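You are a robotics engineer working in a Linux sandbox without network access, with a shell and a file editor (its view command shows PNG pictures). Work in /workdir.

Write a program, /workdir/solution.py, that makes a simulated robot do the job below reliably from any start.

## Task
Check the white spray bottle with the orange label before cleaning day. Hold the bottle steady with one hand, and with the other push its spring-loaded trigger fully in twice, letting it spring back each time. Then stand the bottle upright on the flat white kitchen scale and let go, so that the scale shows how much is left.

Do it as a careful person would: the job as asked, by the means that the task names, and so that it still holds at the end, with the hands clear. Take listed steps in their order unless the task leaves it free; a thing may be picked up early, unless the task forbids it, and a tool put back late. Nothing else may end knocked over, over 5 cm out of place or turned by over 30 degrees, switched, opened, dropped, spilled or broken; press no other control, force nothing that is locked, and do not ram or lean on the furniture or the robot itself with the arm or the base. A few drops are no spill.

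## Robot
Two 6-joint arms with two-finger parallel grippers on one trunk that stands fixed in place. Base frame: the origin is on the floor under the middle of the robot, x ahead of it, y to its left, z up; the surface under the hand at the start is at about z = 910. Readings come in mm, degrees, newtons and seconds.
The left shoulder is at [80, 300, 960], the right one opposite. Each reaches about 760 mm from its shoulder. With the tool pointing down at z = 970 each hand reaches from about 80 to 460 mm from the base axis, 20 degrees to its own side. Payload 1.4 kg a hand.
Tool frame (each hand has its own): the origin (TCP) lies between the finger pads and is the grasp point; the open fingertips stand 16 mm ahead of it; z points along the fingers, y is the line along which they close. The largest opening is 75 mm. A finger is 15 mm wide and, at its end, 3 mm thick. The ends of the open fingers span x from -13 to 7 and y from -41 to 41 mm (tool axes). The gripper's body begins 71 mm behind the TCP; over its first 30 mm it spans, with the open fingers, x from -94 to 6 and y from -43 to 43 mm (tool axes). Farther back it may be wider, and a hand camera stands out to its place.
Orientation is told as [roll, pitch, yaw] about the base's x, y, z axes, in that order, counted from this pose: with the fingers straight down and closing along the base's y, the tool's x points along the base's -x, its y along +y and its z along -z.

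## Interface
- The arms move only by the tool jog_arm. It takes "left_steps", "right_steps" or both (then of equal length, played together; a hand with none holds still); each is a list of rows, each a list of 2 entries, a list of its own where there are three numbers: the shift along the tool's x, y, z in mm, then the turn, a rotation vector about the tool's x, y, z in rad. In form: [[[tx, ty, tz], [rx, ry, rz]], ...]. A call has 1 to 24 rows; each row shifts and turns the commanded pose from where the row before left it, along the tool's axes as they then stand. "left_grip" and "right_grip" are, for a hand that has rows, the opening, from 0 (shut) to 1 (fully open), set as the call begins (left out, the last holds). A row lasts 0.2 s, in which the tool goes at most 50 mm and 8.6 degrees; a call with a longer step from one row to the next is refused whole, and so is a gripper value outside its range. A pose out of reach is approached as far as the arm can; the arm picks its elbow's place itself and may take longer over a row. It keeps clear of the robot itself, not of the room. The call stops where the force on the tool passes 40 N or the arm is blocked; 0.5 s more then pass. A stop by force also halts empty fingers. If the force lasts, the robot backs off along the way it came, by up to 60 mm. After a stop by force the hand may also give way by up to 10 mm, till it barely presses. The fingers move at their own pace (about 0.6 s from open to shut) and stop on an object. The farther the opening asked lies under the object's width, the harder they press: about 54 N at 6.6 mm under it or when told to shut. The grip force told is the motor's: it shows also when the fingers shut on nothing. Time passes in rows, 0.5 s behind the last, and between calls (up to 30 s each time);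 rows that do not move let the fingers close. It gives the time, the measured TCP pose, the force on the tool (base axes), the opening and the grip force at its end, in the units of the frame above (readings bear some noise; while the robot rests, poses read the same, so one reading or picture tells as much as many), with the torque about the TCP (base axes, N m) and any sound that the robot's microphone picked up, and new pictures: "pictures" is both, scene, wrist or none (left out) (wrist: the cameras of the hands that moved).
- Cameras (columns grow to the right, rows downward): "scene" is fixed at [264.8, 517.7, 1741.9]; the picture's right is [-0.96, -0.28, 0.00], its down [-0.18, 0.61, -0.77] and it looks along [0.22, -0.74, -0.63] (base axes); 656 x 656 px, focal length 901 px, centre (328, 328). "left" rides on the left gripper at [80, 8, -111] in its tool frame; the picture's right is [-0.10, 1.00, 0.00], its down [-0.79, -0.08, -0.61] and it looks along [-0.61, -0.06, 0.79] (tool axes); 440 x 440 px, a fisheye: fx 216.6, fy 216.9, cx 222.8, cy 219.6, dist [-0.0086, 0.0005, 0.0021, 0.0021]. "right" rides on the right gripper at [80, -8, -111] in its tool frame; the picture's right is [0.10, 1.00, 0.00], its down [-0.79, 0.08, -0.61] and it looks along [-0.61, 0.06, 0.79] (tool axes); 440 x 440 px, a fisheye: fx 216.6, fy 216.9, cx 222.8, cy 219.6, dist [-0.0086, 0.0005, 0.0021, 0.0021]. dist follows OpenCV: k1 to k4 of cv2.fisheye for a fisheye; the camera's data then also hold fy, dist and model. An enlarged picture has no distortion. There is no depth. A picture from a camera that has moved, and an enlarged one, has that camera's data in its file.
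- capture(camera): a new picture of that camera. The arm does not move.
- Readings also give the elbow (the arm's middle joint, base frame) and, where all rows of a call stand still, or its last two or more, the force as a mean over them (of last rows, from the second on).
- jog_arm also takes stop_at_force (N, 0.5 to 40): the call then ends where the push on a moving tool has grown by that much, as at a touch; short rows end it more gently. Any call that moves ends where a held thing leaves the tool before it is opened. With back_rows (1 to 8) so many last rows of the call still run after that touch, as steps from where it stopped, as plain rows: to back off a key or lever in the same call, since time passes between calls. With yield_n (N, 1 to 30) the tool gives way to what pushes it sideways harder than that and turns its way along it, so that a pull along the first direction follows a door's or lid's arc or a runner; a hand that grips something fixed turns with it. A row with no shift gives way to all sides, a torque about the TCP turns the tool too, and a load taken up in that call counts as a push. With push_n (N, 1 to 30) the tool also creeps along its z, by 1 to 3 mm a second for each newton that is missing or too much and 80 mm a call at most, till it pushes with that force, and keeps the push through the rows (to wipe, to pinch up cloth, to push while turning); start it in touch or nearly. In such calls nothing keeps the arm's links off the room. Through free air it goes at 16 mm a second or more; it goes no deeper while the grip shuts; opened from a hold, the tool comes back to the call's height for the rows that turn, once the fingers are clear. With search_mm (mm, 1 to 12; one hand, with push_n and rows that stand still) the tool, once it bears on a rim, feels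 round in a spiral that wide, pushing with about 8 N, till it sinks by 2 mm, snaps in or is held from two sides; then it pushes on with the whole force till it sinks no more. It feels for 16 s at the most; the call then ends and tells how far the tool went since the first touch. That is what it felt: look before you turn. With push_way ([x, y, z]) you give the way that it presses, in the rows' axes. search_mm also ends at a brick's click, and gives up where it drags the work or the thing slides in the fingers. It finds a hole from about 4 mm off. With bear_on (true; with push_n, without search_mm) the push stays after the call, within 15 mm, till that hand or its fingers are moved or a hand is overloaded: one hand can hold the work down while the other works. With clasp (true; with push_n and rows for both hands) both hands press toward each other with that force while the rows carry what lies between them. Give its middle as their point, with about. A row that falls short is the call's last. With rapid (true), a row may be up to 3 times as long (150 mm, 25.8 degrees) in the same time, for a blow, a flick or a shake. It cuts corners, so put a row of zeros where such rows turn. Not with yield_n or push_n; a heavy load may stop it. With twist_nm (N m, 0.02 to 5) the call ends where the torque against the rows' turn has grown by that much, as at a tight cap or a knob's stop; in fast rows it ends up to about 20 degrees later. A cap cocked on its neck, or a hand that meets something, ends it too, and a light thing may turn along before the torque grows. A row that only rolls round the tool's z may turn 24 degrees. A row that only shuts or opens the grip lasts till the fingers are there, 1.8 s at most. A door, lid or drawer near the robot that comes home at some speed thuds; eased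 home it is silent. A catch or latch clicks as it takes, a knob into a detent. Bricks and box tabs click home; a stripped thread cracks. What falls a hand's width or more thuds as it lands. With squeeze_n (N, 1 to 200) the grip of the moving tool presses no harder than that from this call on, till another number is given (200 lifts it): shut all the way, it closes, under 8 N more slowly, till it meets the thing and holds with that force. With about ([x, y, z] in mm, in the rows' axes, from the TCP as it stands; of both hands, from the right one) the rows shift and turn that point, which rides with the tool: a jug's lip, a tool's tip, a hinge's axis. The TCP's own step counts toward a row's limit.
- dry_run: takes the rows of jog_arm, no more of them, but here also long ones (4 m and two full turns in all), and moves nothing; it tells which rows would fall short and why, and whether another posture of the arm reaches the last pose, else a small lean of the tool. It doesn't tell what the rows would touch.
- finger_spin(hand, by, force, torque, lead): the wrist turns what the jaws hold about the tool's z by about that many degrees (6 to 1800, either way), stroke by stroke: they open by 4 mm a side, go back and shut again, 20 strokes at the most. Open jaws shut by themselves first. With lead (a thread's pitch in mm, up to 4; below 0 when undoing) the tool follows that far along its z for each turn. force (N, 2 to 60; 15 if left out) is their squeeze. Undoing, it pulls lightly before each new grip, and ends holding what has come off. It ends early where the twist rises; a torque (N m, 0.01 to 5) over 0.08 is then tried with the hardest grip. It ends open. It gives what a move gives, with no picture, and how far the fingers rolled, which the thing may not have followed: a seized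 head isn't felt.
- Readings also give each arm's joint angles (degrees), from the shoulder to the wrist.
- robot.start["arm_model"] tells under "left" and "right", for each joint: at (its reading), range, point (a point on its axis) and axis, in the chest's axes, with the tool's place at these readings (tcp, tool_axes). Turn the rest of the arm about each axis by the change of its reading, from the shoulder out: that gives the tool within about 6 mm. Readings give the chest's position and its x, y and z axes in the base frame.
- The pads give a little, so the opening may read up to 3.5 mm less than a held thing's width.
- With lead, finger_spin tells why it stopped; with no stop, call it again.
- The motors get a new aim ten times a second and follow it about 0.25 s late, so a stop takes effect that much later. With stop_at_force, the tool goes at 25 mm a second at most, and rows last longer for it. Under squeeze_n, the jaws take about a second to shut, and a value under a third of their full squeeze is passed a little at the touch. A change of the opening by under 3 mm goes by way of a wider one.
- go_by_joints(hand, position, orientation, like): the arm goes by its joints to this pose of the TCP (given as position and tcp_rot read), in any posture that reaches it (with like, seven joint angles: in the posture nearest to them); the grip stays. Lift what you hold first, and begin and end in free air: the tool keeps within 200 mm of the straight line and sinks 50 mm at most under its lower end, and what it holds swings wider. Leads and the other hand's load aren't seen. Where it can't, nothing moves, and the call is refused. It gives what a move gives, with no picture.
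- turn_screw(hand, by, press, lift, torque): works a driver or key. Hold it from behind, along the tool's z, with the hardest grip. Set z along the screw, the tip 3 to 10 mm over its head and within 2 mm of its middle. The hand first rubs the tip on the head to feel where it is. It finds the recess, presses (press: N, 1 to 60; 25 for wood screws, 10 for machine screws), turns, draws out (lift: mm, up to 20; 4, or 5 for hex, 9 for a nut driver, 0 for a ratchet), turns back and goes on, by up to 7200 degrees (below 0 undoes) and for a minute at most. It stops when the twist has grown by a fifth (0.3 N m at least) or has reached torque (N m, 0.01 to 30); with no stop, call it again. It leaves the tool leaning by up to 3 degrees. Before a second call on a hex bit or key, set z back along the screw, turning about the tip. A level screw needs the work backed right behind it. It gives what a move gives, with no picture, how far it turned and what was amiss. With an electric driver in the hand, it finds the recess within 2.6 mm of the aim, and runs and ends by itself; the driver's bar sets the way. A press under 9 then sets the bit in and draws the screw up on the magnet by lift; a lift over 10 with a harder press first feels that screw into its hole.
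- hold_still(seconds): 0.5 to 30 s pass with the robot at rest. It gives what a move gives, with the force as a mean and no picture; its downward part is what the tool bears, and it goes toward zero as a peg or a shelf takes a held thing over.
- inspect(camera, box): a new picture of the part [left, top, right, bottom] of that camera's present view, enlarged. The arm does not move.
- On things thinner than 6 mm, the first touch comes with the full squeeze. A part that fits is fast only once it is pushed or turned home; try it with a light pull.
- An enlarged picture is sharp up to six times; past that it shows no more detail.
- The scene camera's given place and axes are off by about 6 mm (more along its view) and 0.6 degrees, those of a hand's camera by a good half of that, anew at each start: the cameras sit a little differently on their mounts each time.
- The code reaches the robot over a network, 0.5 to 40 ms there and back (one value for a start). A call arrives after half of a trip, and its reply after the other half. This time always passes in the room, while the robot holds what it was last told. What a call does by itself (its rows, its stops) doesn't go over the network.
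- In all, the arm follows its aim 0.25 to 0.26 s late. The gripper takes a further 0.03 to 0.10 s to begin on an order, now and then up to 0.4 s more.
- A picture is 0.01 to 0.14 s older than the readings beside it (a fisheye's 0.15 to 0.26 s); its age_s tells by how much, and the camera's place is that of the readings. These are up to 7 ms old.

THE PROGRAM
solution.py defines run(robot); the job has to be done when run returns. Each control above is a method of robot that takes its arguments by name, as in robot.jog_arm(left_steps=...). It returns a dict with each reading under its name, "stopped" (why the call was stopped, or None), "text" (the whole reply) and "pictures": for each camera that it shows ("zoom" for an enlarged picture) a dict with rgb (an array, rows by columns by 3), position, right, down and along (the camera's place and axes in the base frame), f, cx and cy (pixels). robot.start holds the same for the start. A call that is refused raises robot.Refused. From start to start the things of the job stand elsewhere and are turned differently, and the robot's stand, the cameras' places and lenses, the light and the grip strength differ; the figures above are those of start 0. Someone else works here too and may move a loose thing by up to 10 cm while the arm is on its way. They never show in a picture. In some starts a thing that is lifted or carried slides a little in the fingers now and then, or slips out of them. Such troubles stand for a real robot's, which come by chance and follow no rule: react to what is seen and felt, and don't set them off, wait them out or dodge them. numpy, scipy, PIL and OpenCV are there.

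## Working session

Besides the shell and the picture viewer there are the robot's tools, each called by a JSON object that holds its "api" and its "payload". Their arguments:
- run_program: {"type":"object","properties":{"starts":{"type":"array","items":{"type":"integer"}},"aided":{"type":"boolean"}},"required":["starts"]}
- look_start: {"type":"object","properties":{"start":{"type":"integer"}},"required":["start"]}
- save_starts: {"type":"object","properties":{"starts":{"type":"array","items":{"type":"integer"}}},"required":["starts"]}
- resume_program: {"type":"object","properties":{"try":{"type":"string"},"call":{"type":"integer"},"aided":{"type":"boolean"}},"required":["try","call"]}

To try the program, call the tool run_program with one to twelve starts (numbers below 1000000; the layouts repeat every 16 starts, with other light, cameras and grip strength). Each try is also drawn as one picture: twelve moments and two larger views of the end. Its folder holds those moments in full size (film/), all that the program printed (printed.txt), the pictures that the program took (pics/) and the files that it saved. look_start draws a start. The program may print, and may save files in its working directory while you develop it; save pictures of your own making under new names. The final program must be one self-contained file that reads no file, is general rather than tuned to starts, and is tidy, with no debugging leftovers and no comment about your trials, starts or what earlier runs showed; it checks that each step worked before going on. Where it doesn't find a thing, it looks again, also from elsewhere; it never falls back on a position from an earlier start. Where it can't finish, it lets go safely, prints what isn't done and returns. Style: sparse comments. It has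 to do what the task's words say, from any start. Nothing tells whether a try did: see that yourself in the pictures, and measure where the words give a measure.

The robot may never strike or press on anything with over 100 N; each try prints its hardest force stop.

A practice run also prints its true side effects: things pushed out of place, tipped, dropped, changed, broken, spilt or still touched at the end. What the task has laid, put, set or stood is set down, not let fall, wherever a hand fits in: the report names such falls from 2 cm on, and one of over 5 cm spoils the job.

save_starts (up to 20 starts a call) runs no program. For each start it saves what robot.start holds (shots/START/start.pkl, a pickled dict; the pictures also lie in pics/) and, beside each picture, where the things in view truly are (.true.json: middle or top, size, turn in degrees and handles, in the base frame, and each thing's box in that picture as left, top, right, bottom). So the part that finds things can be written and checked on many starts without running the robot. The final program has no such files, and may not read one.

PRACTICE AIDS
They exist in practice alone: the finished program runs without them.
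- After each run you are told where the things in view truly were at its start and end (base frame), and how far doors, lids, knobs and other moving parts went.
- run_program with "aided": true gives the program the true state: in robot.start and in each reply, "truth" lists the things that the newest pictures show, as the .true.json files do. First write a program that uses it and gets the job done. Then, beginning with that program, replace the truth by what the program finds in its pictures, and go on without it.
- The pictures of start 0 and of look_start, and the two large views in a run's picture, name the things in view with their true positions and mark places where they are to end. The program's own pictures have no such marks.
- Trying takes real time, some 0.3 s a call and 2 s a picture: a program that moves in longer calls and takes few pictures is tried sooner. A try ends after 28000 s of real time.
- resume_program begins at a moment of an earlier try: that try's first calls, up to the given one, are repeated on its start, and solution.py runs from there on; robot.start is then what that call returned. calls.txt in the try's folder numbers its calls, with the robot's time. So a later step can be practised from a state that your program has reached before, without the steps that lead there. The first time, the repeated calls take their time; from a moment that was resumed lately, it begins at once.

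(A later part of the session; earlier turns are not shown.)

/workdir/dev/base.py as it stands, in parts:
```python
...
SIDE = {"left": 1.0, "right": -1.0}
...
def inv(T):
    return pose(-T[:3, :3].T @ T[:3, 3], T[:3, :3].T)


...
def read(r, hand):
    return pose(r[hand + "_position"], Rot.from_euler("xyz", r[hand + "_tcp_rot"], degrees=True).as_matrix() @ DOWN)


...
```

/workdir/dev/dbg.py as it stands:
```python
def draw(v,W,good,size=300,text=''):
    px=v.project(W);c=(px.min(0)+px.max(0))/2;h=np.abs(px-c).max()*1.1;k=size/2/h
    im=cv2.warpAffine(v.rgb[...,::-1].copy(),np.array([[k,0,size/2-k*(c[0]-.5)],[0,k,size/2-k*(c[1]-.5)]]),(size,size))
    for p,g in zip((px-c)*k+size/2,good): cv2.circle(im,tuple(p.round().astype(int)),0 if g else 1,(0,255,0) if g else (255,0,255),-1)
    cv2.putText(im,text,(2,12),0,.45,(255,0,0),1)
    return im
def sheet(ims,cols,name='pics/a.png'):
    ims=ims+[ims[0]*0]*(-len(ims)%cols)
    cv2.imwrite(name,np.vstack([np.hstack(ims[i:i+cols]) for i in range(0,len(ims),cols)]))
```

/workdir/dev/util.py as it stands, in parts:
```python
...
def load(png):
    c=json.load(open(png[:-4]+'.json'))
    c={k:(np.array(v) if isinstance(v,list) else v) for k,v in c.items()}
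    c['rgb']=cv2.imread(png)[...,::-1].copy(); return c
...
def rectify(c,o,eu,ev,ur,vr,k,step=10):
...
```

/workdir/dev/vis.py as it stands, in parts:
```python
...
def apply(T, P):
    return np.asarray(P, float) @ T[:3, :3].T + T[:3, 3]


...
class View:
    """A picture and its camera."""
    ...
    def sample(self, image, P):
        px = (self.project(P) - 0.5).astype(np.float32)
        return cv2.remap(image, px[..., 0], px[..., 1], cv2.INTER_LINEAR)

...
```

View /workdir/pics/all.png

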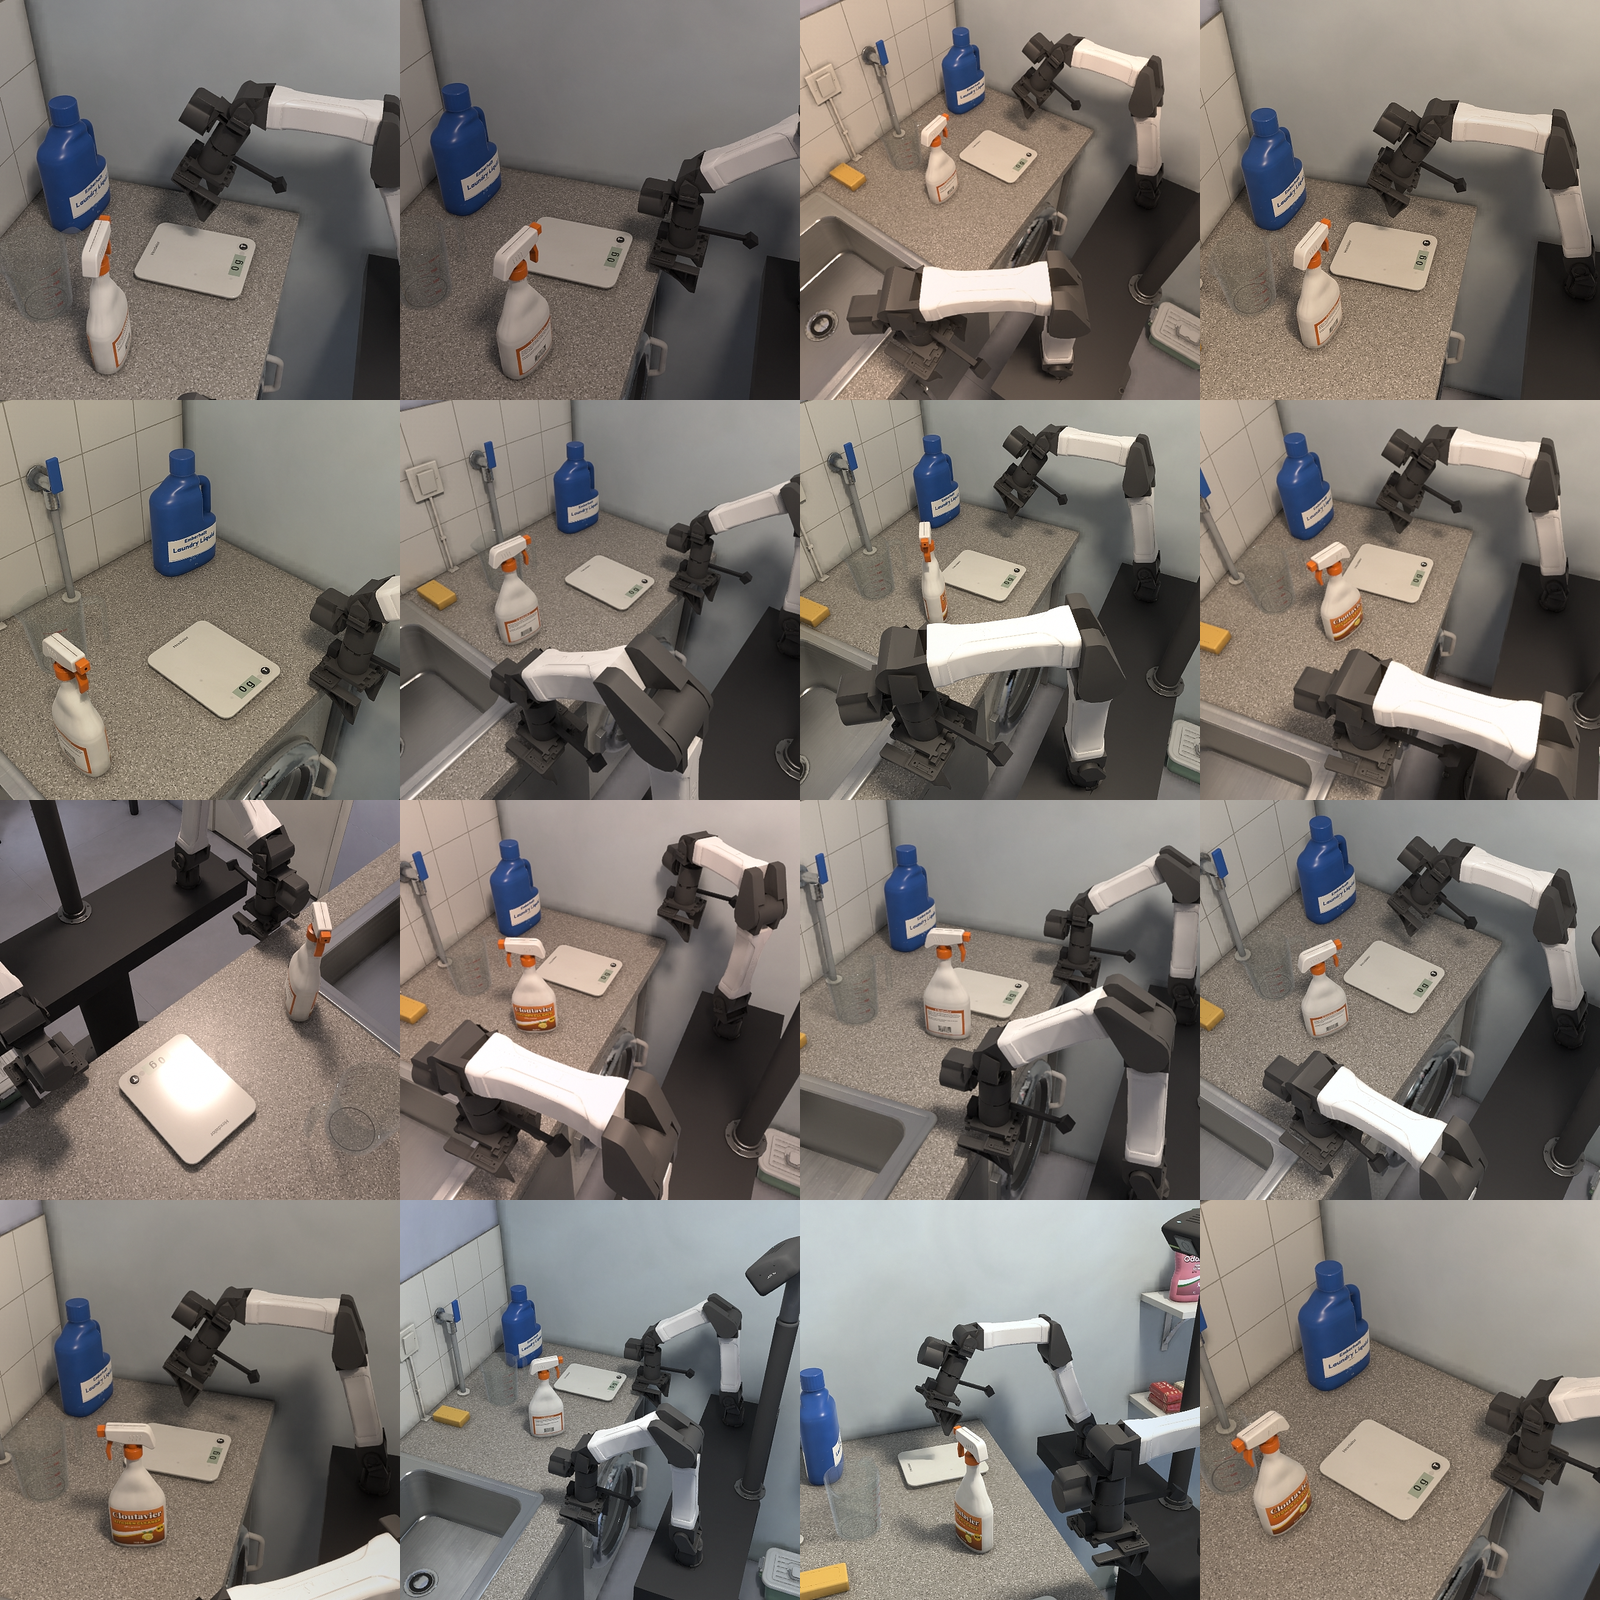

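```bash
cd /workdir && cat > dev/t3.py <<'E'
import pickle,glob,numpy as np
np.set_printoptions(precision=2,suppress=True,linewidth=200)
for f in sorted(glob.glob('runs/006_*/log.pkl')):
    L=pickle.load(open(f,'rb'))[0]
    for h in ('left','right'):
        l=[e for e in L if e['h']==h]
        E=np.array([e['cmd']-e['meas'] for e in l]);S=np.array([e['step'] for e in l])
        print(f[9:16],h)
        for j in range(6):
            p,m=E[S[:,j]>.15,j],E[S[:,j]<-.15,j]
            print('   ',j,'+',p,'-',m)
    if '10' in f: break
E
python dev/t3.py; head -c 2500 runs/006_start0/calls.txt; cat runs/005_start7/printed.txt | head -50; cat dev/e4.py dev/exp.py
```

```text
start0/ left
    0 + [ 0.18  0.09  0.12 -0.04] - [-0.31 -0.35 -0.05 -0.22 -0.29]
    1 + [0.89 0.39 0.72 0.87] - [-0.43 -1.12 -0.49 -0.99 -0.65  0.05]
    2 + [0.84 0.42 0.21 0.06] - [-0.69 -0.26 -0.84 -0.47 -0.67 -0.45]
    3 + [ 2.   -1.3  -0.01  0.23] - [-0.78 -0.66  0.33 -0.36]
    4 + [0.5  0.05 0.02 0.19] - [-0.59 -0.58 -0.53 -0.52]
    5 + [1.45 0.59] - [0.74 0.25]
start0/ right
    0 + [0.18 0.09 0.07 0.35 0.25] - [-0.19 -0.08 -0.17 -0.22]
    1 + [0.55 0.87 1.   0.73] - [ 0.12 -0.84 -0.76 -0.9  -0.53  0.17]
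    2 + [0.33 0.36 0.22 0.14] - [-0.62 -0.77 -1.1  -0.93 -0.65 -0.8 ]
    3 + [ 0.84 -0.25  0.88  0.22] - [-0.02  0.45 -1.21 -0.6 ]
    4 + [0.22 0.29 0.66 0.47] - [-0.47 -0.17 -0.65 -0.35]
    5 + [1.03 0.88] - [-0.11 -0.49]
start10 left
    0 + [0.38 0.18 0.35 0.3 ] - [-0.18 -0.32 -0.11 -0.24]
    1 + [0.81 0.91 0.58 0.38] - [-0.29 -0.64 -1.11 -0.46  0.3 ]
    2 + [0.62 0.33 1.06] - [-0.19 -0.63 -0.58 -0.85 -0.36 -0.63 -0.25]
    3 + [ 0.02  1.28 -1.16  0.38 -0.63] - [-0.69 -1.22 -1.47  0.21]
    4 + [0.42 0.32 0.21 0.14] - [-0.33 -0.58 -0.4  -0.55 -0.47]
    5 + [ 1.1  -0.23] - [-0.75 -0.53]
start10 right
    0 + [0.1  0.2  0.08 0.24 0.12] - [-0.28  0.01 -0.16  0.08]
    1 + [1.23 0.79 0.93 1.04] - [-0.19 -1.01 -0.6  -1.29 -0.66  0.46]
    2 + [ 0.55  0.26  0.33 -0.22] - [-1.15 -1.2  -0.56 -0.56 -0.4  -0.87 -0.03]
    3 + [ 0.43  0.23 -1.74  0.02  0.7 ] - [-0.52 -0.46 -0.84 -0.84]
    4 + [0.6  0.48 0.34 0.46] - [-0.59 -0.38 -0.44 -0.02 -0.17]
    5 + [0.44 0.11] - [-0.06 -0.51]
1 0.0 s inspect
2 0.0 s inspect
3 3.8 s jog_arm
4 3.8 s inspect
5 7.1 s jog_arm
6 7.1 s inspect
7 11.0 s jog_arm
8 11.1 s inspect
9 12.8 s jog_arm
10 12.8 s inspect
11 14.3 s jog_arm
12 17.2 s jog_arm
13 17.2 s inspect
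14 20.2 s jog_arm
15 20.2 s inspect
16 21.9 s jog_arm
17 21.9 s inspect
18 23.5 s jog_arm
19 26.0 s jog_arm
20 28.9 s jog_arm
21 28.9 s inspect
22 32.9 s jog_arm
23 32.9 s inspect
24 34.6 s jog_arm
25 34.6 s inspect
26 35.9 s jog_arm
27 38.9 s jog_arm
28 38.9 s inspect
29 41.8 s jog_arm
30 41.8 s inspect
31 43.7 s jog_arm
32 43.7 s inspect
33 45.0 s jog_arm
34 47.6 s jog_arm
35 50.5 s jog_arm
36 50.5 s inspect
pre r  [ 3.8 -2.3 -4.9] [-0.4  0.7 -0.5] F [4.2, -0.6, -2.5] w 75.2 (([549.0, 4.0, 1045.0], -112.0, 0, 910.0), ([561.0, 35.0, 1158.0], -0.0))
  exact 4 [-1.1  0.   1.2]
shut r  [ 0.7 -0.3 -0.6] [ 0.5 -0.2 -0.4] F [1.7, 1.0, 0.0] w 29.7 (([546.0, 6.0, 1045.0], -111.0, 1, 910.0), ([555.0, 37.0, 1158.0], -0.0))
lift r  [  1.5  -1.6 -12.1] [-0.1  0.9 -0.5] F [0.4, -0.7, -2.2] w 29.7 (([546.0, 5.0, 1045.0], -111.0, 1, 910.0), ([555.0, 37.0, 1158.0], -0.0))
lift r  [  3.1  -0.5 -23.3] [-1.   2.5 -0.4] F [0.5, 1.4, -5.7] w 29.7 (([547.0, 6.0, 1045.0], -112.0, 1, 910.0), ([558.0, 37.0, 1158.0], -0.0))
lift r  [  3.4  -0.1 -35.2] [-2.   4.1 -0.5] F [0.0, -0.1, -5.5] w 29.7 (([547.0, 5.0, 1045.0], -112.0, 0, 910.0), ([558.0, 36.0, 1158.0], -0.0))
lift r  [  4.7   0.1 -46.7] [-3.   6.  -0.5] F [-0.8, 0.0, -6.6] w 30.0 (([547.0, 6.0, 1045.0], -112.0, 0, 910.0), ([560.0, 36.0, 1158.0], -0.0))
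lift r  [  5.2   1.3 -57.7] [-3.8  7.4 -0.5] F [1.7, -0.6, -9.6] w 30.0 (([547.0, 6.0, 1045.0], -112.0, 1, 909.0), ([561.0, 37.0, 1158.0], -0.0))
lift r  [  6.2   1.  -68.8] [-4.7  9.  -0.4] F [0.1, -0.1, -8.5] w 30.0 (([547.0, 5.0, 1046.0], -112.0, 3, 909.0), ([563.0, 38.0, 1158.0], -0.0))
lift r  [  8.3   2.4 -79.5] [-5.5 10.5 -0.3] F [0.4, -0.1, -8.9] w 30.0 (([547.0, 6.0, 1047.0], -112.0, 5, 908.0), ([567.0, 41.0, 1158.0], -0.0))
 look scene 0.96 [ 542.4    7.4 1151.4] [528.2  -4.  922.1] [ 2.2  4.  67.3] 0.0 0.99 153 [1.9 2.9 3.6 0.5 0.8 0.7 0. ]
carry r  [  2.9   3.4 -70.7] [-5.9 11.8  0.6] F [-9.8, -3.3, -8.2] w 30.0 (([497.0, 24.0, 1058.0], -84.0, 8, 919.0), ([509.0, 55.0, 1171.0], -0.0))
carry r  [  1.6   1.2 -78. ] [-7.7 10.4  0.6] F [-4.2, -4.5, -11.5] w 30.0 (([518.0, 55.0, 1048.0], -118.0, 7, 908.0), ([539.0, 95.0, 1157.0], -0.0))
carry r  [  4.9   1.8 -64.8] [-7.6  9.1 -0.7] F [-3.8, -5.2, -8.5] w 30.0 (([521.0, -7.0, 1065.0], -160.0, 12, 922.0), ([555.0, 28.0, 1173.0], -0.0))
carry r  [  0.3   5.6 -50.4] [-4.7  8.7  2.4] F [-8.1, 0.3, -7.9] w 30.0 (([477.0, 8.0, 1081.0], -67.0, 8, 939.0), ([479.0, 32.0, 1196.0], -0.0))
carry r  [  4.3   5.  -79.6] [-5.4 11.5  1. ] F [-2.1, -1.2, -7.5] w 30.0 (([539.0, -9.0, 1048.0], -118.0, 5, 908.0), ([563.0, 26.0, 1158.0], -0.0))
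carry r  [  2.4  26.  -81.3] [ 1.6 15.6  5. ] F [4.8, 5.5, -6.4] w 30.0 (([521.0, -172.0, 1047.0], -134.0, 8, 907.0), ([558.0, -152.0, 1157.0], -0.0))
lower r  [  1.1  23.4 -70.4] [ 1.3 13.9  4.7] F [3.0, 5.4, -3.5] w 30.0 (([521.0, -175.0, 1047.0], -134.0, 6, 907.0), ([555.0, -155.0, 1158.0], -0.0))
lower r  [ -1.4  21.9 -59.4] [ 1.4 12.3  4.7] F [0.7, 4.8, -3.0] w 30.0 (([520.0, -177.0, 1046.0], -134.0, 4, 908.0), ([551.0, -157.0, 1158.0], -0.0))
lower r  [ -3.5  20.4 -48.3] [ 1.5 10.5  4.4] F [-1.4, 3.9, -0.4] w 30.0 (([520.0, -178.0, 1046.0], -134.0, 3, 910.0), ([547.0, -159.0, 1159.0], -0.0))
lower r  [ -4.4  18.9 -36.4] [1.7 8.5 4.3] F [-0.8, 3.3, 0.9] w 30.0 (([520.0, -180.0, 1046.0], -135.0, 2, 909.0), ([544.0, -161.0, 1160.0], -0.0))
lower r  [ -3.6  18.9 -24.8] [2.  6.4 4.4] F [-1.4, 2.2, 1.1] w 30.0 (([522.0, -179.0, 1046.0], -135.0, 2, 909.0), ([546.0, -160.0, 1159.0], -0.0))
lower r  [ -4.6  18.5 -13.1] [2.3 4.2 4.3] F [-0.8, 3.7, 2.9] w 30.0 (([521.0, -179.0, 1046.0], -135.0, 2, 909.0), ([545.0, -161.0, 1160.0], -0.0))
open r  [-2.   5.6 -4. ] [0.2 1.2 1.6] F [-0.8, 0.5, 1.3] w 74.4 (([519.0, -174.0, 1045.0], -134.0, 0, 910.0), ([542.0, -151.0, 1158.0], -0.0))
back r  [-0.6  1.5  3.6] [ 0.4 -0.5  0.5] F [3.7, 2.3, 2.1] w 74.3 (([518.0, -175.0, 1045.0], -133.0, 0, 910.0), ([540.0, -151.0, 1158.0], -0.0))

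def run(robot):
    x = X(robot); b = thing(x.r, "spray bottle")
    phi = b["yaw"] + 180
    B = pose([541, 8, 912], rot("z", phi))
    R = facing(-25, -18); G = pose(np.array([0, 0, 190]) - 2 * R[:, 2], R)
    back = lambda d: pose(-d * facing(-25)[:, 2])
    x.go("right", jpath("right", x.cmd["right"], B @ back(110) @ G), say="pre")
    x.to("right", B @ G); x.exact("right", B @ G)
    x.go("right", [x.cmd["right"]] * 5, right_grip=0, say="shut", pictures="both")
    for k in range(7):
        x.to("right", pose([0, 0, 12]) @ x.cmd["right"], say="lift", pictures="scene")
    x.look("scene", pose([0,0,30]) @ B)
    for p, a in (([500, 20], 95), ([520, 60], 60), ([520, 0], 20), ([480, 0], 110), ([540, -10], 60), ([528, -203], 40)):
        x.to("right", pose(p + [912 + 84], rot("z", a)) @ G, mm=10, deg=3, say="carry", pictures="scene")
    for k in range(6):
        x.to("right", pose([0, 0, -12]) @ x.cmd["right"], say="lower", pictures="scene")
    x.go("right", [x.cmd["right"]] * 5, right_grip=1, say="open", pictures="both")
    x.to("right", pose([-80, -20, 0]) @ x.cmd["right"], say="back", pictures="scene")
    robot.inspect(camera="scene", box=[230, 130, 430, 330])
    rng = np.random.default_rng(0)
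    T = pose([400, 200, 1120], facing(-60, -10))
    x.go("left", jpath("left", x.cmd["left"], T))
    for k in range(40):
        d = rng.normal(size=6) * (1, .3, .1, .03)[k // 10]
        x.to("left", pose(T[:3, 3] + 20 * d[:3], Rot.from_rotvec(d[3:] * .1).as_matrix() @ T[:3, :3]), mm=10, deg=2)

import pickle
def jpath(hand, A, B):
    a, b = ik(hand, A), ik(hand, B)
    for n in range(2, 100):
        P = [fk(hand, a + (b - a) * k / n) for k in range(n + 1)]
        if all(np.linalg.norm(diff(x, y)[0]) < 35 and np.linalg.norm(diff(x, y)[1]) < 7 for x, y in zip(P, P[1:])):
            return P[1:]

def show(B):
    return f"{B[:3, 3]} {Rot.from_matrix(B[:3, :3]).as_euler('xyz', degrees=True)}"

class X:
    def __init__(s, robot):
        s.log = []; s.robot = robot; s.r = robot.start; s.cmd = {h: read(s.r, h) for h in SIDE}
    def go(s, h, path, say=None, **kw):
        for i in range(0, len(path), 24):
            s.r = r = s.robot.jog_arm(**{h + "_steps": rows(s.cmd[h], path[i:i + 24])}, **kw)
            s.cmd[h] = path[i:i + 24][-1]
            s.log.append((dict(s.cmd), {k: v for k, v in r.items() if k != 'pictures'})); pickle.dump(s.log, open('log.pkl', 'wb'))
        if say or r["stopped"]:
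            print(say, h[0], r["stopped"] or "", *diff(s.cmd[h], read(r, h)), "F", r[h + "_contact_force"], "w", r[h + "_gripper_width"], s.tr())
    def tr(s):
        b, t = thing(s.r, "spray bottle"), thing(s.r, "spray bottle trigger")
        return (b and (b["centre"], b["yaw"], b["tilt"], b["foot_top_z"][0])), t and (t["pivot"], t["now"])
    def to(s, h, T, mm=20, deg=4, **kw):
        s.go(h, line(s.cmd[h], T, mm, deg), **kw)
    def exact(s, h, T, tol=1.5, n=5):
        for k in range(n):
            d, w = diff(read(s.r, h), T)
            if np.linalg.norm(d) < tol: break
            s.go(h, [pose(d * .7) @ s.cmd[h]])
        print("  exact", k, diff(read(s.r, h), T)[0])
    def look(s, cam, B, half=75, **kw):
        v = View(s.robot.capture(camera=cam)["pictures"][cam])
        c = apply(B, HEAD); a, d, _ = sight_axes(v.eye, c, np.array([0, 0, 1.]))
        px = v.project(np.array([c + half * e for e in (a, -a, d, -d)]))
        r = s.robot.inspect(camera=cam, box=[int(q) for q in (*px.min(0), *px.max(0))])
        v = View(r["pictures"]["zoom"]); m = v.orange()
        sc, C = match(v, m, B, [-10, 0, 10], 40)[0]
        C, pull, share, n, sig = fit(v, m, C, **kw)
        print(" look", cam, round(sc, 2), apply(C, HEAD), show(C), round(pull, 1), round(share, 2), n, sig)
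        return C
```

```bash
cd /workdir && cat > dev/t4.py <<'E'
import sys,pickle,glob,time; sys.path.insert(0,'/workdir/dev')
from util import *
exec(open('dev/base.py').read()+open('dev/vis.py').read()+open('dev/dbg.py').read())
ims=[]
for f in sorted(glob.glob('runs/006_*/log.pkl'))[:2]:
    S=pickle.load(open(f,'rb'))[1]
    for h in SIDE:
      for tag in ('fingers','shut','far','near'):
        s=[s for s in S if s['tag']==tag and s['cam']==h][0]
        ims.append(s['pic']['rgb'][...,::-1].copy())
sheet(ims,4)
E
python dev/t4.py; cat runs/003_start2/printed.txt | cut -c1-220; cat dev/e2.py
```

```text
left 4.4 None [-2.6  2.4  1.3] [ 0.2  0.2 -0.3] [4.0, -2.7, 3.8] [ 0.1 -0.6  0.3  0.5 -0.3  0.3]
time_s: 4.4
left_position: [467.4, 71.4, 1131.3]
left_tcp_rot: [0.4, -59.8, -0.6]
left_contact_force: [4.0, -2.7, 3.8]
left_wrist_torque: [0.05, 0.07, -0.02]
left_gripper_width: 74.9
left_finger_force: 0.1
left_joint angles: [38.6, 10.1, 0.0, 75.9, 40.6, 122.5, 21.5]
left_elbow: [112.3, 257.3, 1221.5]
right_position: [496.1, -299.6, 1035.9]
right_tcp_rot: [0.2, -28.7, 0.3]
right_contact_force: [-0.3, 0.1, 0.1]
right_wrist_torque: [0.01, -0.04, -0.04]
right_gripper_width: 75.1
right_finger_force: 0.1
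right_joint angles: [-0.1, 21.0, 0.0, 68.6, 61.6, 89.6, -0.3]
right_elbow: [174.1, -299.3, 1207.7]
left joints allow a turn about the tool's z of: [140.0, -90.0]
chest position: [-0.1, -0.0, 960.1]
chest axes: [[1.0, 0.0, 0.0], [0.0, 1.0, 0.0], [0.0, 0.0, 1.0]]
left 5.1 None [-2.2  2.   1.7] [ 0.1 -0.  -0.2] [1.8, -0.5, 0.7] [ 0.1 -0.6  0.4  0.2 -0.2  0.3]
left 5.8 None [-2.2  2.   1.6] [ 0.1 -0.  -0.2] [0.7, -0.7, 1.2] [ 0.1 -0.6  0.4  0.1 -0.2  0.3]
left 6.6 None [-2.1  2.  -0.5] [ 0.1  0.1 -0.2] [-2.6, 2.4, -2.3] [ 0.1 -0.7  0.9 -0.2 -0.2  0.2]
left 7.4 None [-1.6  1.3 -0.3] [-0.1 -0.2 -0.3] [-1.8, 3.0, -3.3] [ 0.1 -0.8  1.3 -0.8 -0.2  0.3]
left 8.1 None [-0.7  0.4  1.5] [-0.3 -0.4 -0.3] [-4.8, 4.9, -5.7] [ 0.1 -0.7  0.8 -0.8 -0.3  0.3]
left 8.8 None [-0.6  0.3  0.9] [-0.3 -0.5 -0.3] [-2.4, 3.1, -3.2] [ 0.  -0.8  1.2 -1.2 -0.3  0.3]
left 9.6 None [-0.6  0.3  3.7] [-0.3 -0.5 -0.2] [1.2, -0.8, 1.8] [ 0.  -0.5  0.1 -0.4 -0.1  0.2]
left 10.3 None [-0.9  0.4  0.2] [ 0.1 -0.  -0.3] [1.1, -1.1, 3.3] [ 0.  -0.3  0.4 -0.2 -0.2  0.3]
left 11.1 None [-0.5 -0.8 -1.7] [ 0.3  0.2 -0.2] [1.3, -1.6, 2.6] [-0.1  0.1  0.1  0.   0.   0.1]
left 11.8 None [ 0.1 -1.6 -1.8] [ 0.3  0.2 -0.1] [2.2, -2.8, 2.3] [-0.2  0.4 -0.2  0.1  0.1 -0. ]
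left 12.5 None [-0.4 -2.3 -4.8] [0.4 0.4 0. ] [2.5, -3.2, 3.2] [-0.3  0.4  0.3 -0.1  0.3 -0.2]
left 13.3 None [-0.6 -0.1 -4.6] [ 0.4  0.3 -0.1] [-1.5, 1.2, -3.2] [-0.1 -0.1  1.  -0.5  0.   0.1]
left 14.0 None [-0.9  1.1 -0.2] [-0.1 -0.1 -0.3] [-1.5, 1.8, -3.8] [ 0.1 -0.6  0.9 -0.6 -0.3  0.3]
left 15.3 None [ 1.3 -1.  -1. ] [ 0.3  0.3 -0.1] [5.7, -5.0, 2.7] [ 0.   0.6 -0.7  0.5 -0.   0.1]
left 16.9 None [ 3.  -1.1 -1.3] [ 0.1  0.6 -0.3] [4.2, -3.0, 1.8] [ 0.4  0.5 -0.8  1.2 -0.7 -0.5]
right 20.3 None [ 2.8 -1.2 -4.2] [-0.5  0.8 -0.8] [5.8, 0.5, 3.1] [-0.2  0.3  0.3 -0.3 -0.5  0.7]
left 23.4 None [0.3 0.9 3.8] [-0.8 -0.4  0. ] [0.6, 0.8, 3.5] [ 0.1 -0.3 -0.3  0.  -0.1 -0.4]
left 25.2 None [0.3 0.7 3.3] [-0.7 -0.3  0. ] [0.2, 1.1, 1.3] [ 0.1 -0.3 -0.3  0.1 -0.1 -0.4]

import pickle
def jpath(hand, A, B):
    a, b = ik(hand, A), ik(hand, B)
    for n in range(2, 100):
        P = [fk(hand, a + (b - a) * k / n) for k in range(n + 1)]
        if all(np.linalg.norm(diff(x, y)[0]) < 35 and np.linalg.norm(diff(x, y)[1]) < 7 for x, y in zip(P, P[1:])):
            return P[1:]

def run(robot):
    r = robot.start
    cmd = {h: read(r, h) for h in SIDE}
    log = []
    def go(h, path, **kw):
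        nonlocal r
        for i in range(0, len(path), 24):
            r = robot.jog_arm(**{h + "_steps": rows(cmd[h], path[i:i + 24])}, **kw)
            cmd[h] = path[i:i + 24][-1]
        print(h, r["time_s"], r["stopped"], *diff(cmd[h], read(r, h)), r[h + "_contact_force"], ik(h, read(r, h)) - ik(h, cmd[h]))
        log.append(r)
    go("left", jpath("left", cmd["left"], pose([470, 69, 1130], facing(0, 30))))
    print(r["text"])
    go("left", [cmd["left"]])
    go("left", [cmd["left"]], pictures="both")
    log.append(robot.inspect(camera="left", box=[150, 120, 300, 270]))
    log.append(robot.inspect(camera="left", box=[80, 0, 360, 280]))
    for d in ([0, 0, 2], [0, 0, 2], [0, 0, 2], [0, 0, 5], [0,0,-3], [0,0,-3], [0, 2, 0], [0, 2, 0], [0, 2, 0], [0, -3, 0], [0, -3, 0]):
        go("left", [pose(d) @ cmd["left"]])
    go("left", jpath("left", cmd["left"], pose([470, 69, 1020], facing(0, 30))), pictures="both")
    log.append(robot.inspect(camera="left", box=[80, 70, 360, 350]))
    go("left", jpath("left", cmd["left"], pose([450, 60, 1120], facing(0, 0))))
    go("right", jpath("right", cmd["right"], pose([400, -40, 1150], facing(90, 30))), pictures="both")
    log.append(robot.inspect(camera="right", box=[80, 50, 360, 330]))
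    go("left", jpath("left", cmd["left"], pose([450, 100, 1136], facing(0, 0, 90))), pictures="both")
    log.append(robot.inspect(camera="right", box=[80, 50, 360, 330]))
    go("left", [cmd["left"]]*4, left_grip=0, pictures="wrist")
    log.append(robot.inspect(camera="right", box=[80, 50, 360, 330]))
    pickle.dump(log, open("log.pkl", "wb"))
```

View /workdir/pics/a.png

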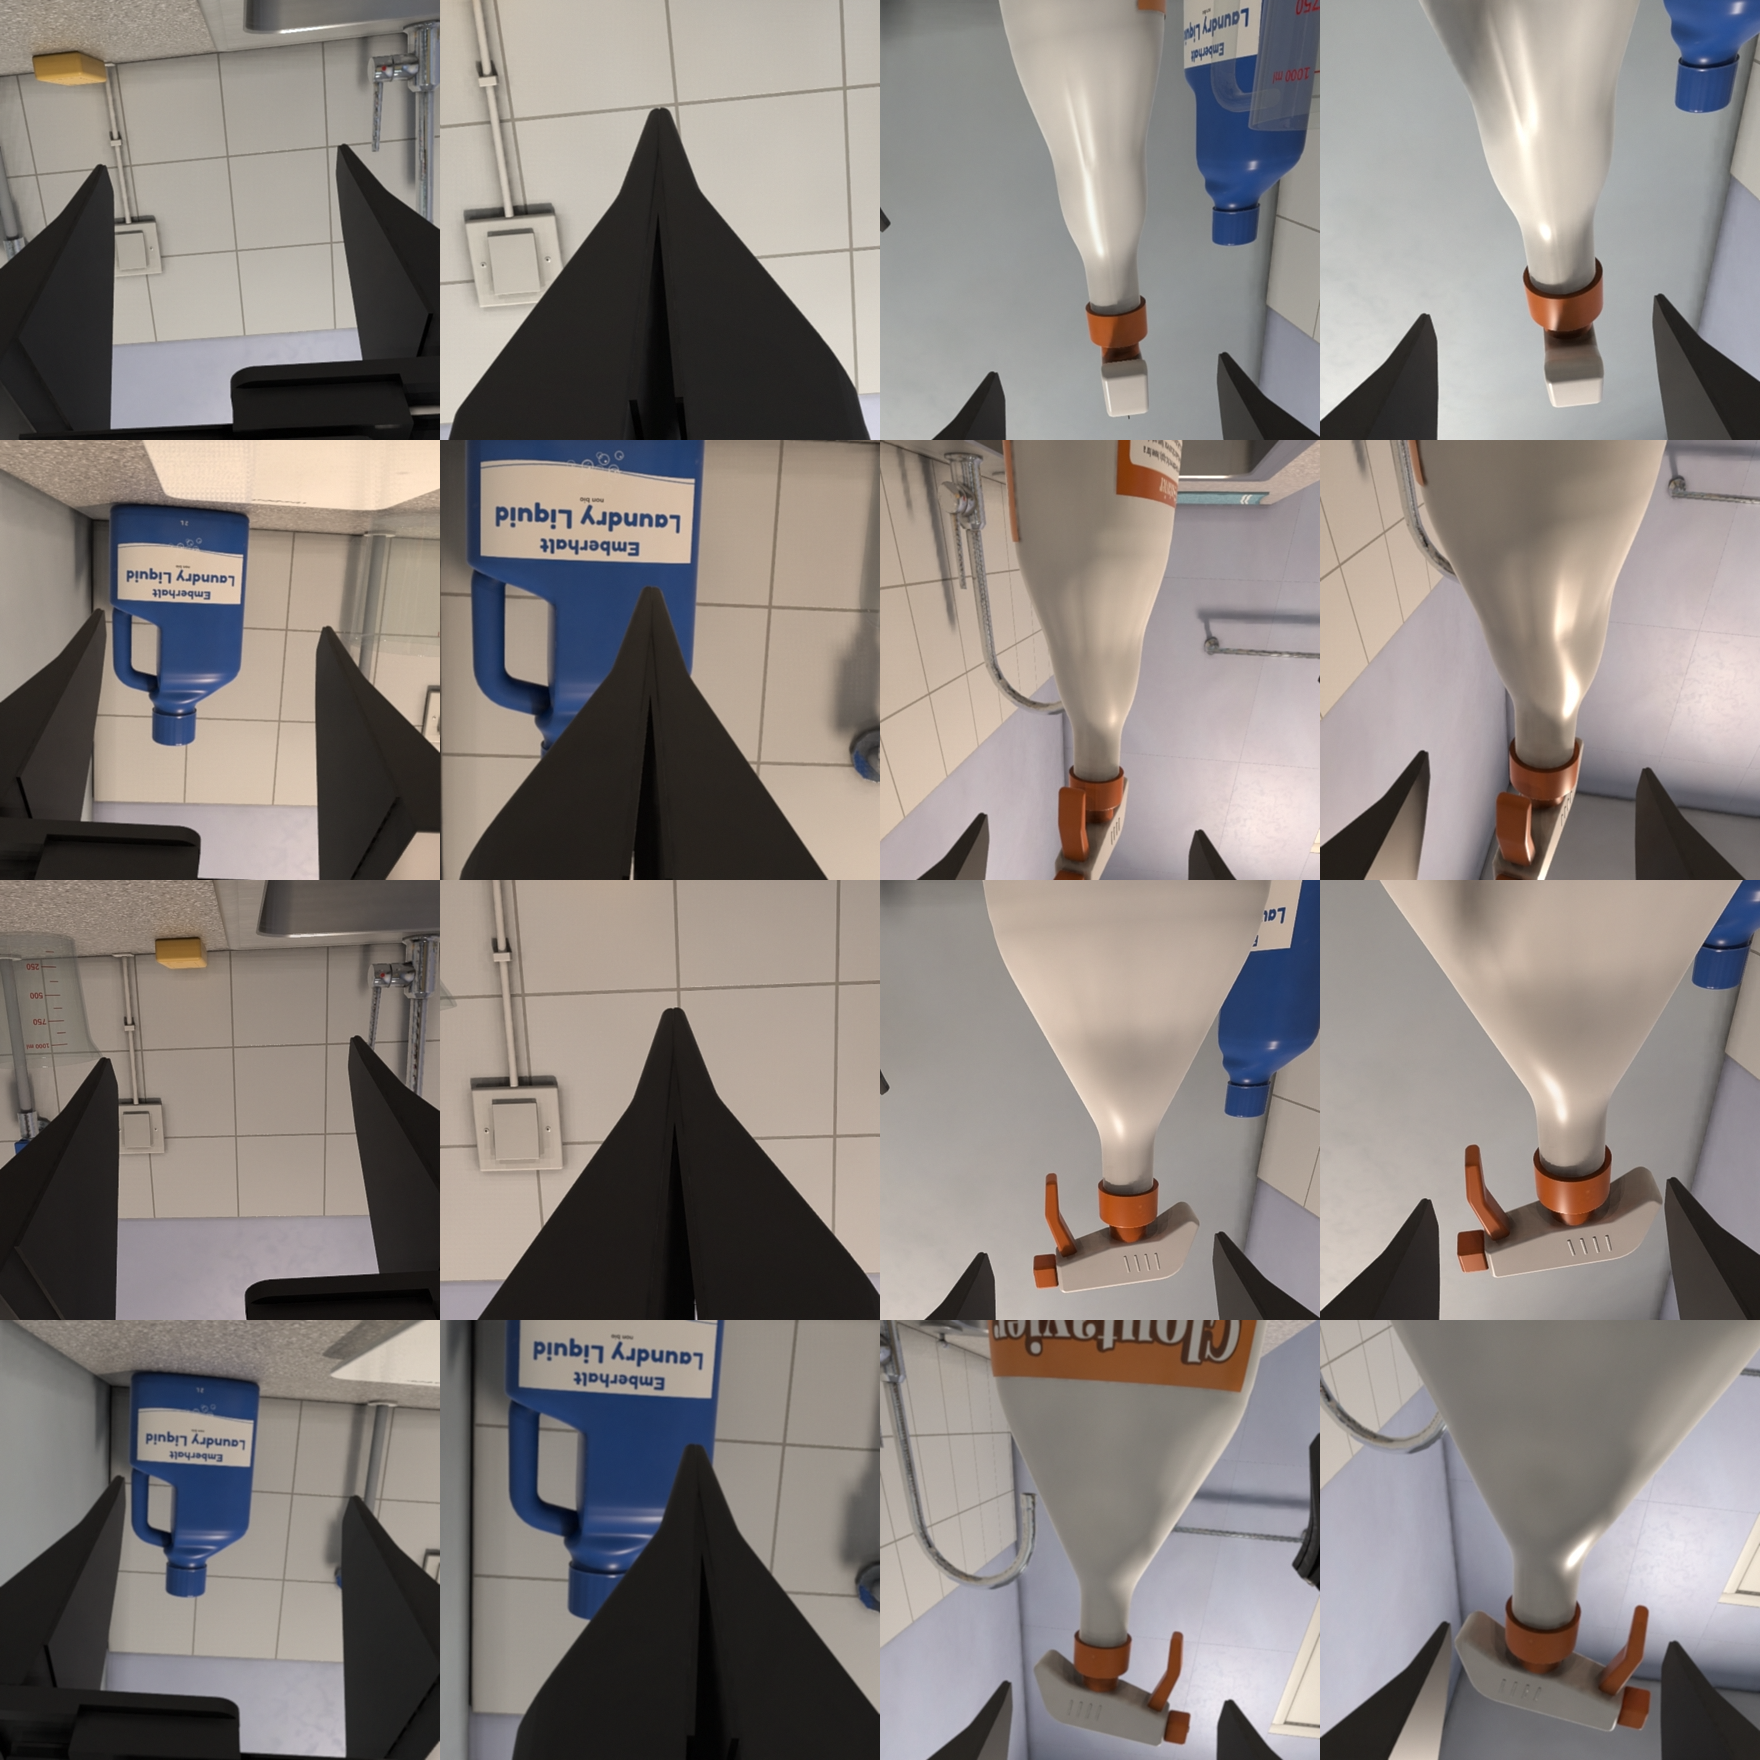

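```bash
cd /workdir && cat > dev/t5.py <<'E'
import sys,pickle,glob,time; sys.path.insert(0,'/workdir/dev')
from util import *
exec(open('dev/base.py').read()+open('dev/vis.py').read()+open('dev/dbg.py').read())
def tips(v,w):
    # v.T in tool frame
    out=[];ims=[]
    for s in (-1,1):
        c=np.array([6,s*(w/2+1),16.])
        y,z=np.meshgrid(np.arange(-15,15,.1),np.arange(-25,20,.1))
        P=c+np.stack([0*y,y,z],-1)
        g=v.sample(v.rgb.max(2).astype(np.float32),P)
        lo,hi=np.percentile(g,5),np.percentile(g,70)
        m=(g<(lo+hi)/2).astype(np.uint8)
        m=cv2.morphologyEx(m,cv2.MORPH_OPEN,np.ones((13,13)))
        n,lab=cv2.connectedComponents(m);k=np.bincount(lab[0][lab[0]>0],minlength=1).argmax()
        r=np.nonzero((lab==k).any(1))[0].max();cc=np.nonzero(lab[r-10]==k)[0].mean()
        out.append(P[r,int(cc)]);ims.append(g[::-1])
    a,b=out;k=(w+2)/(b[1]-a[1])
    return v.eye+k*((a+b)/2-v.eye),(a+b)/2,b-a
R=[]
for f in sorted(glob.glob('runs/006_*/log.pkl')):
    S=pickle.load(open(f,'rb'))[1]
    for s in S:
        if s['tag']=='fingers':
            h=s['cam'];v=View(s['pic']);v.T=inv(s['tool'][h])@v.T
            print(h,*tips(v,s['width'][h]),v.eye)
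for i in range(16):
    st=pickle.load(open(f'shots/{i}/start.pkl','rb'))
    for h in SIDE:
        v=View(st['pictures'][h]);v.T=inv(read(st,h))@v.T
        t=tips(v,75);good=abs(t[2][1]-77)<4 and abs(t[2][2])<2
        print(i,h,*t,v.eye,v.f,good)
        if good:R.append(np.r_[t[0],t[1]])
print(len(R),np.mean(R,0),np.std(R,0))
E
python dev/t5.py
```

```text
left [10.3  1.1 13.5] [ 6.   0.6 21.4] [ 0.  81.8 -0.5] [  80.1    8.6 -111.7]
right [ 8.4 -6.2 17.9] [ 6.  -6.1 22.2] [  0.   79.5 -27.4] [  80.5   -7.8 -110.7]
left [10.6  3.6  8.4] [ 6.   3.3 16.4] [ 0.  82.2  0. ] [  79.5    8.6 -110.7]
right [ 6.7  4.9 15.8] [ 6.  5. 17.] [ 0.  77.7  0.5] [  80.    -8.  -110.9]
left [ 9.8 -0.5  6.3] [ 6.  -0.9 12.8] [ 0.  81.1 -0.7] [  80.1    7.5 -111.6]
right [14.  -1.4  3. ] [ 6.  -0.7 16.8] [ 0.  86.1  0.6] [  80.3   -7.8 -110.9]
left [ 3.   1.6 19. ] [ 6.   1.9 13.9] [ 0.  73.8  0. ] [  79.7    8.9 -111.3]
right [ 5.2 -1.4 10.2] [ 6.  -1.5  9. ] [ 0.  75.9 -0.1] [  80.4   -8.  -110.7]
0 left [11.1  1.  13.6] [ 6.   0.4 22.8] [ 0.  82.6 -0.7] [  80.9    8.7 -111.7] [216.6 216.9] False
0 right [ 1.3 -2.8 16.1] [ 6.  -3.1  8.5] [ 0.  72.4  0.8] [  80.1   -8.2 -110.8] [216.6 216.9] False
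1 left [6.9 0.1 9.3] [ 6.  -0.  10.9] [ 0.  78.   0.3] [  79.5    8.1 -111.7] [216.6 216.9] True
1 right [17.2  3.8 -6.6] [ 6.   5.9 12.1] [ 0.  90.7  4.1] [  80.3   -8.3 -111.1] [216.6 216.9] False
2 left [-12.5  -9.7  50.6] [ 6. -6. 18.] [ 0.  61.2  7.3] [  77.6    8.5 -108.4] [216.6 216.9] False
2 right [ 4.8 -0.5 16.9] [ 6.  -0.6 15. ] [ 0.  75.8  1.9] [  80.2   -8.2 -110.8] [216.6 216.9] True
3 left [12.8  0.5  9.3] [ 6.  -0.4 21.4] [ 0.  84.7  0.7] [  80.7    8.6 -111.4] [216.6 216.9] False
3 right [6.4 1.4 9.9] [ 6.   1.4 10.6] [ 0.  77.4 -0.1] [  80.    -7.8 -110.9] [216.6 216.9] True
4 left [ 7.4  1.3 14.8] [ 6.   1.1 17.3] [ 0.  78.5 -0.9] [  80.2    8.8 -111.8] [216.6 216.9] True
4 right [ 8.1  0.8 11.2] [ 6.   1.1 14.7] [ 0.  79.2 -0.9] [  80.2   -8.  -110.9] [216.6 216.9] True
5 left [ 8.9  0.2 12. ] [ 6.  -0.2 17. ] [ 0.  80.1  0.2] [  80.7    8.8 -111.6] [216.6 216.9] True
5 right [ 8.4 -3.2 11.6] [ 6.  -3.  15.8] [ 0.  79.6 -1.5] [  80.2   -8.2 -111.2] [216.6 216.9] True
6 left [11.  -0.2  6.9] [ 6.  -0.8 15.4] [ 0.  82.5 -0.1] [  81.1    8.  -111.4] [216.6 216.9] False
6 right [14.1 -2.1  3. ] [ 6.  -1.4 16.9] [ 0.  86.4  0.9] [  80.1   -7.5 -110.9] [216.6 216.9] False
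7 left [ 3.2 -4.9 17.9] [ 6.  -4.5 13.2] [ 0.  74.2  0.4] [  79.8    6.9 -111.6] [216.6 216.9] True
7 right [ 6.4  2.8 14.2] [ 6.   2.9 14.9] [ 0.  77.4  1.1] [  80.3   -8.2 -111.3] [216.6 216.9] True
8 left [ 5.7  3.6 10.3] [6.  3.6 9.8] [ 0.  76.7  0.8] [  80.4    8.6 -111.7] [216.6 216.9] True
8 right [ 3.5 -3.7 19.5] [ 6.  -3.9 15.3] [ 0.  74.5 -1. ] [  80.    -8.3 -111.1] [216.6 216.9] True
9 left [-7.5 -4.6 42.9] [ 6.  -2.5 19.2] [ 0.  65.2  7.8] [  80.6    9.  -111.7] [216.6 216.9] False
9 right [-2.   2.8 36.6] [ 6.   1.7 22.2] [  0.   69.5 -27.4] [  80.3   -7.8 -111.1] [216.6 216.9] False
10 left [10.9  3.5  6.8] [ 6.   3.1 15.3] [ 0.  82.5 -0.4] [  79.7    8.6 -112.2] [216.6 216.9] False
10 right [ 7.6  4.6 14.2] [ 6.   4.8 17. ] [ 0.  78.7 -0.5] [  80.4   -8.1 -110.9] [216.6 216.9] True
11 left [10.  -3.4 10.9] [ 6.  -4.1 17.8] [ 0.  81.3  1.1] [  80.9    7.5 -111.6] [216.6 216.9] False
11 right [ 4.6 -0.8 14.1] [ 6.  -0.9 11.8] [ 0.  75.6 -0.4] [  80.6   -7.5 -111.2] [216.6 216.9] True
12 left [ 4.8 -1.4 15.5] [ 6.  -1.3 13.5] [ 0.  75.8  1.4] [  79.7    7.  -111.8] [216.6 216.9] True
12 right [ 9.8 -0.4  4.4] [ 6.   0.  10.5] [ 0.  81.1  0.8] [  80.5   -8.2 -110.9] [216.6 216.9] False
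13 left [13.5  0.7  8.8] [ 6.  -0.2 22.3] [ 0.  85.6  0.5] [  81.     8.5 -111.9] [216.6 216.9] False
13 right [18.6 -4.8  3.9] [ 6.  -4.1 27.5] [  0.   92.8 -16.9] [  80.2   -7.9 -110.7] [216.6 216.9] False
14 left [ 8.9  2.  11.3] [ 6.   1.7 16.3] [ 0.  80.1  0.3] [  80.1    9.  -111.8] [216.6 216.9] True
14 right [8.8 0.1 5.7] [ 6.   0.4 10.2] [ 0.  80.   0.8] [  80.6   -8.2 -111. ] [216.6 216.9] True
15 left [ 9.7 -2.2 11.2] [ 6.  -2.7 17.6] [ 0.  81.  -0.4] [  81.2    8.2 -111.4] [216.6 216.9] True
15 right [13.  -4.6 12.7] [ 6.  -4.3 25.5] [  0.   85.  -20.8] [  80.2   -7.9 -110.8] [216.6 216.9] False
17 [ 6.7  0.  12.9  6.   0.  14.1] [1.9 2.5 3.4 0.  2.5 2.6]
```

```bash
cd /workdir && cat > dev/t6.py <<'E'
import sys,pickle,glob,time; sys.path.insert(0,'/workdir/dev')
from util import *
exec(open('dev/base.py').read()+open('dev/vis.py').read()+open('dev/dbg.py').read())
S=pickle.load(open('runs/006_start0/log.pkl','rb'))[1]
s=S[2];T=s['tool']['left']
eye=np.array([80.1,8.6,-111.7]);mid=eye+(np.array([6,.6,21.4])-eye)*78.5/81.8
sh=T[:3,:3]@(np.array([6,0,16])-mid);print(mid)
def P(s):
    p={k:(np.array(v) if isinstance(v,list) else v) for k,v in s['pic'].items()};p['position']=p['position']+sh;return p
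a=rectify(P(s),apply(T,[6,0,0]),T[:3,1],T[:3,2],(-65,-15),(-40,25),8,5)
d=rectify(P(s),apply(T,[6,0,0]),T[:3,1],T[:3,2],(15,65),(-40,25),8,5)
b=rectify(P(s),apply(T,[0,-37.5,0]),T[:3,0],T[:3,2],(-40,15),(-40,25),8,5)
c=rectify(P(s),apply(T,[0,37.5,0]),T[:3,0],T[:3,2],(-40,15),(-40,25),8,5)
cv2.imwrite('pics/a.png',(255*(np.hstack([a,d,b,c])/255)**.55).astype(np.uint8))
E
python dev/t6.py
```

```text
[ 9.   0.9 16. ]
```

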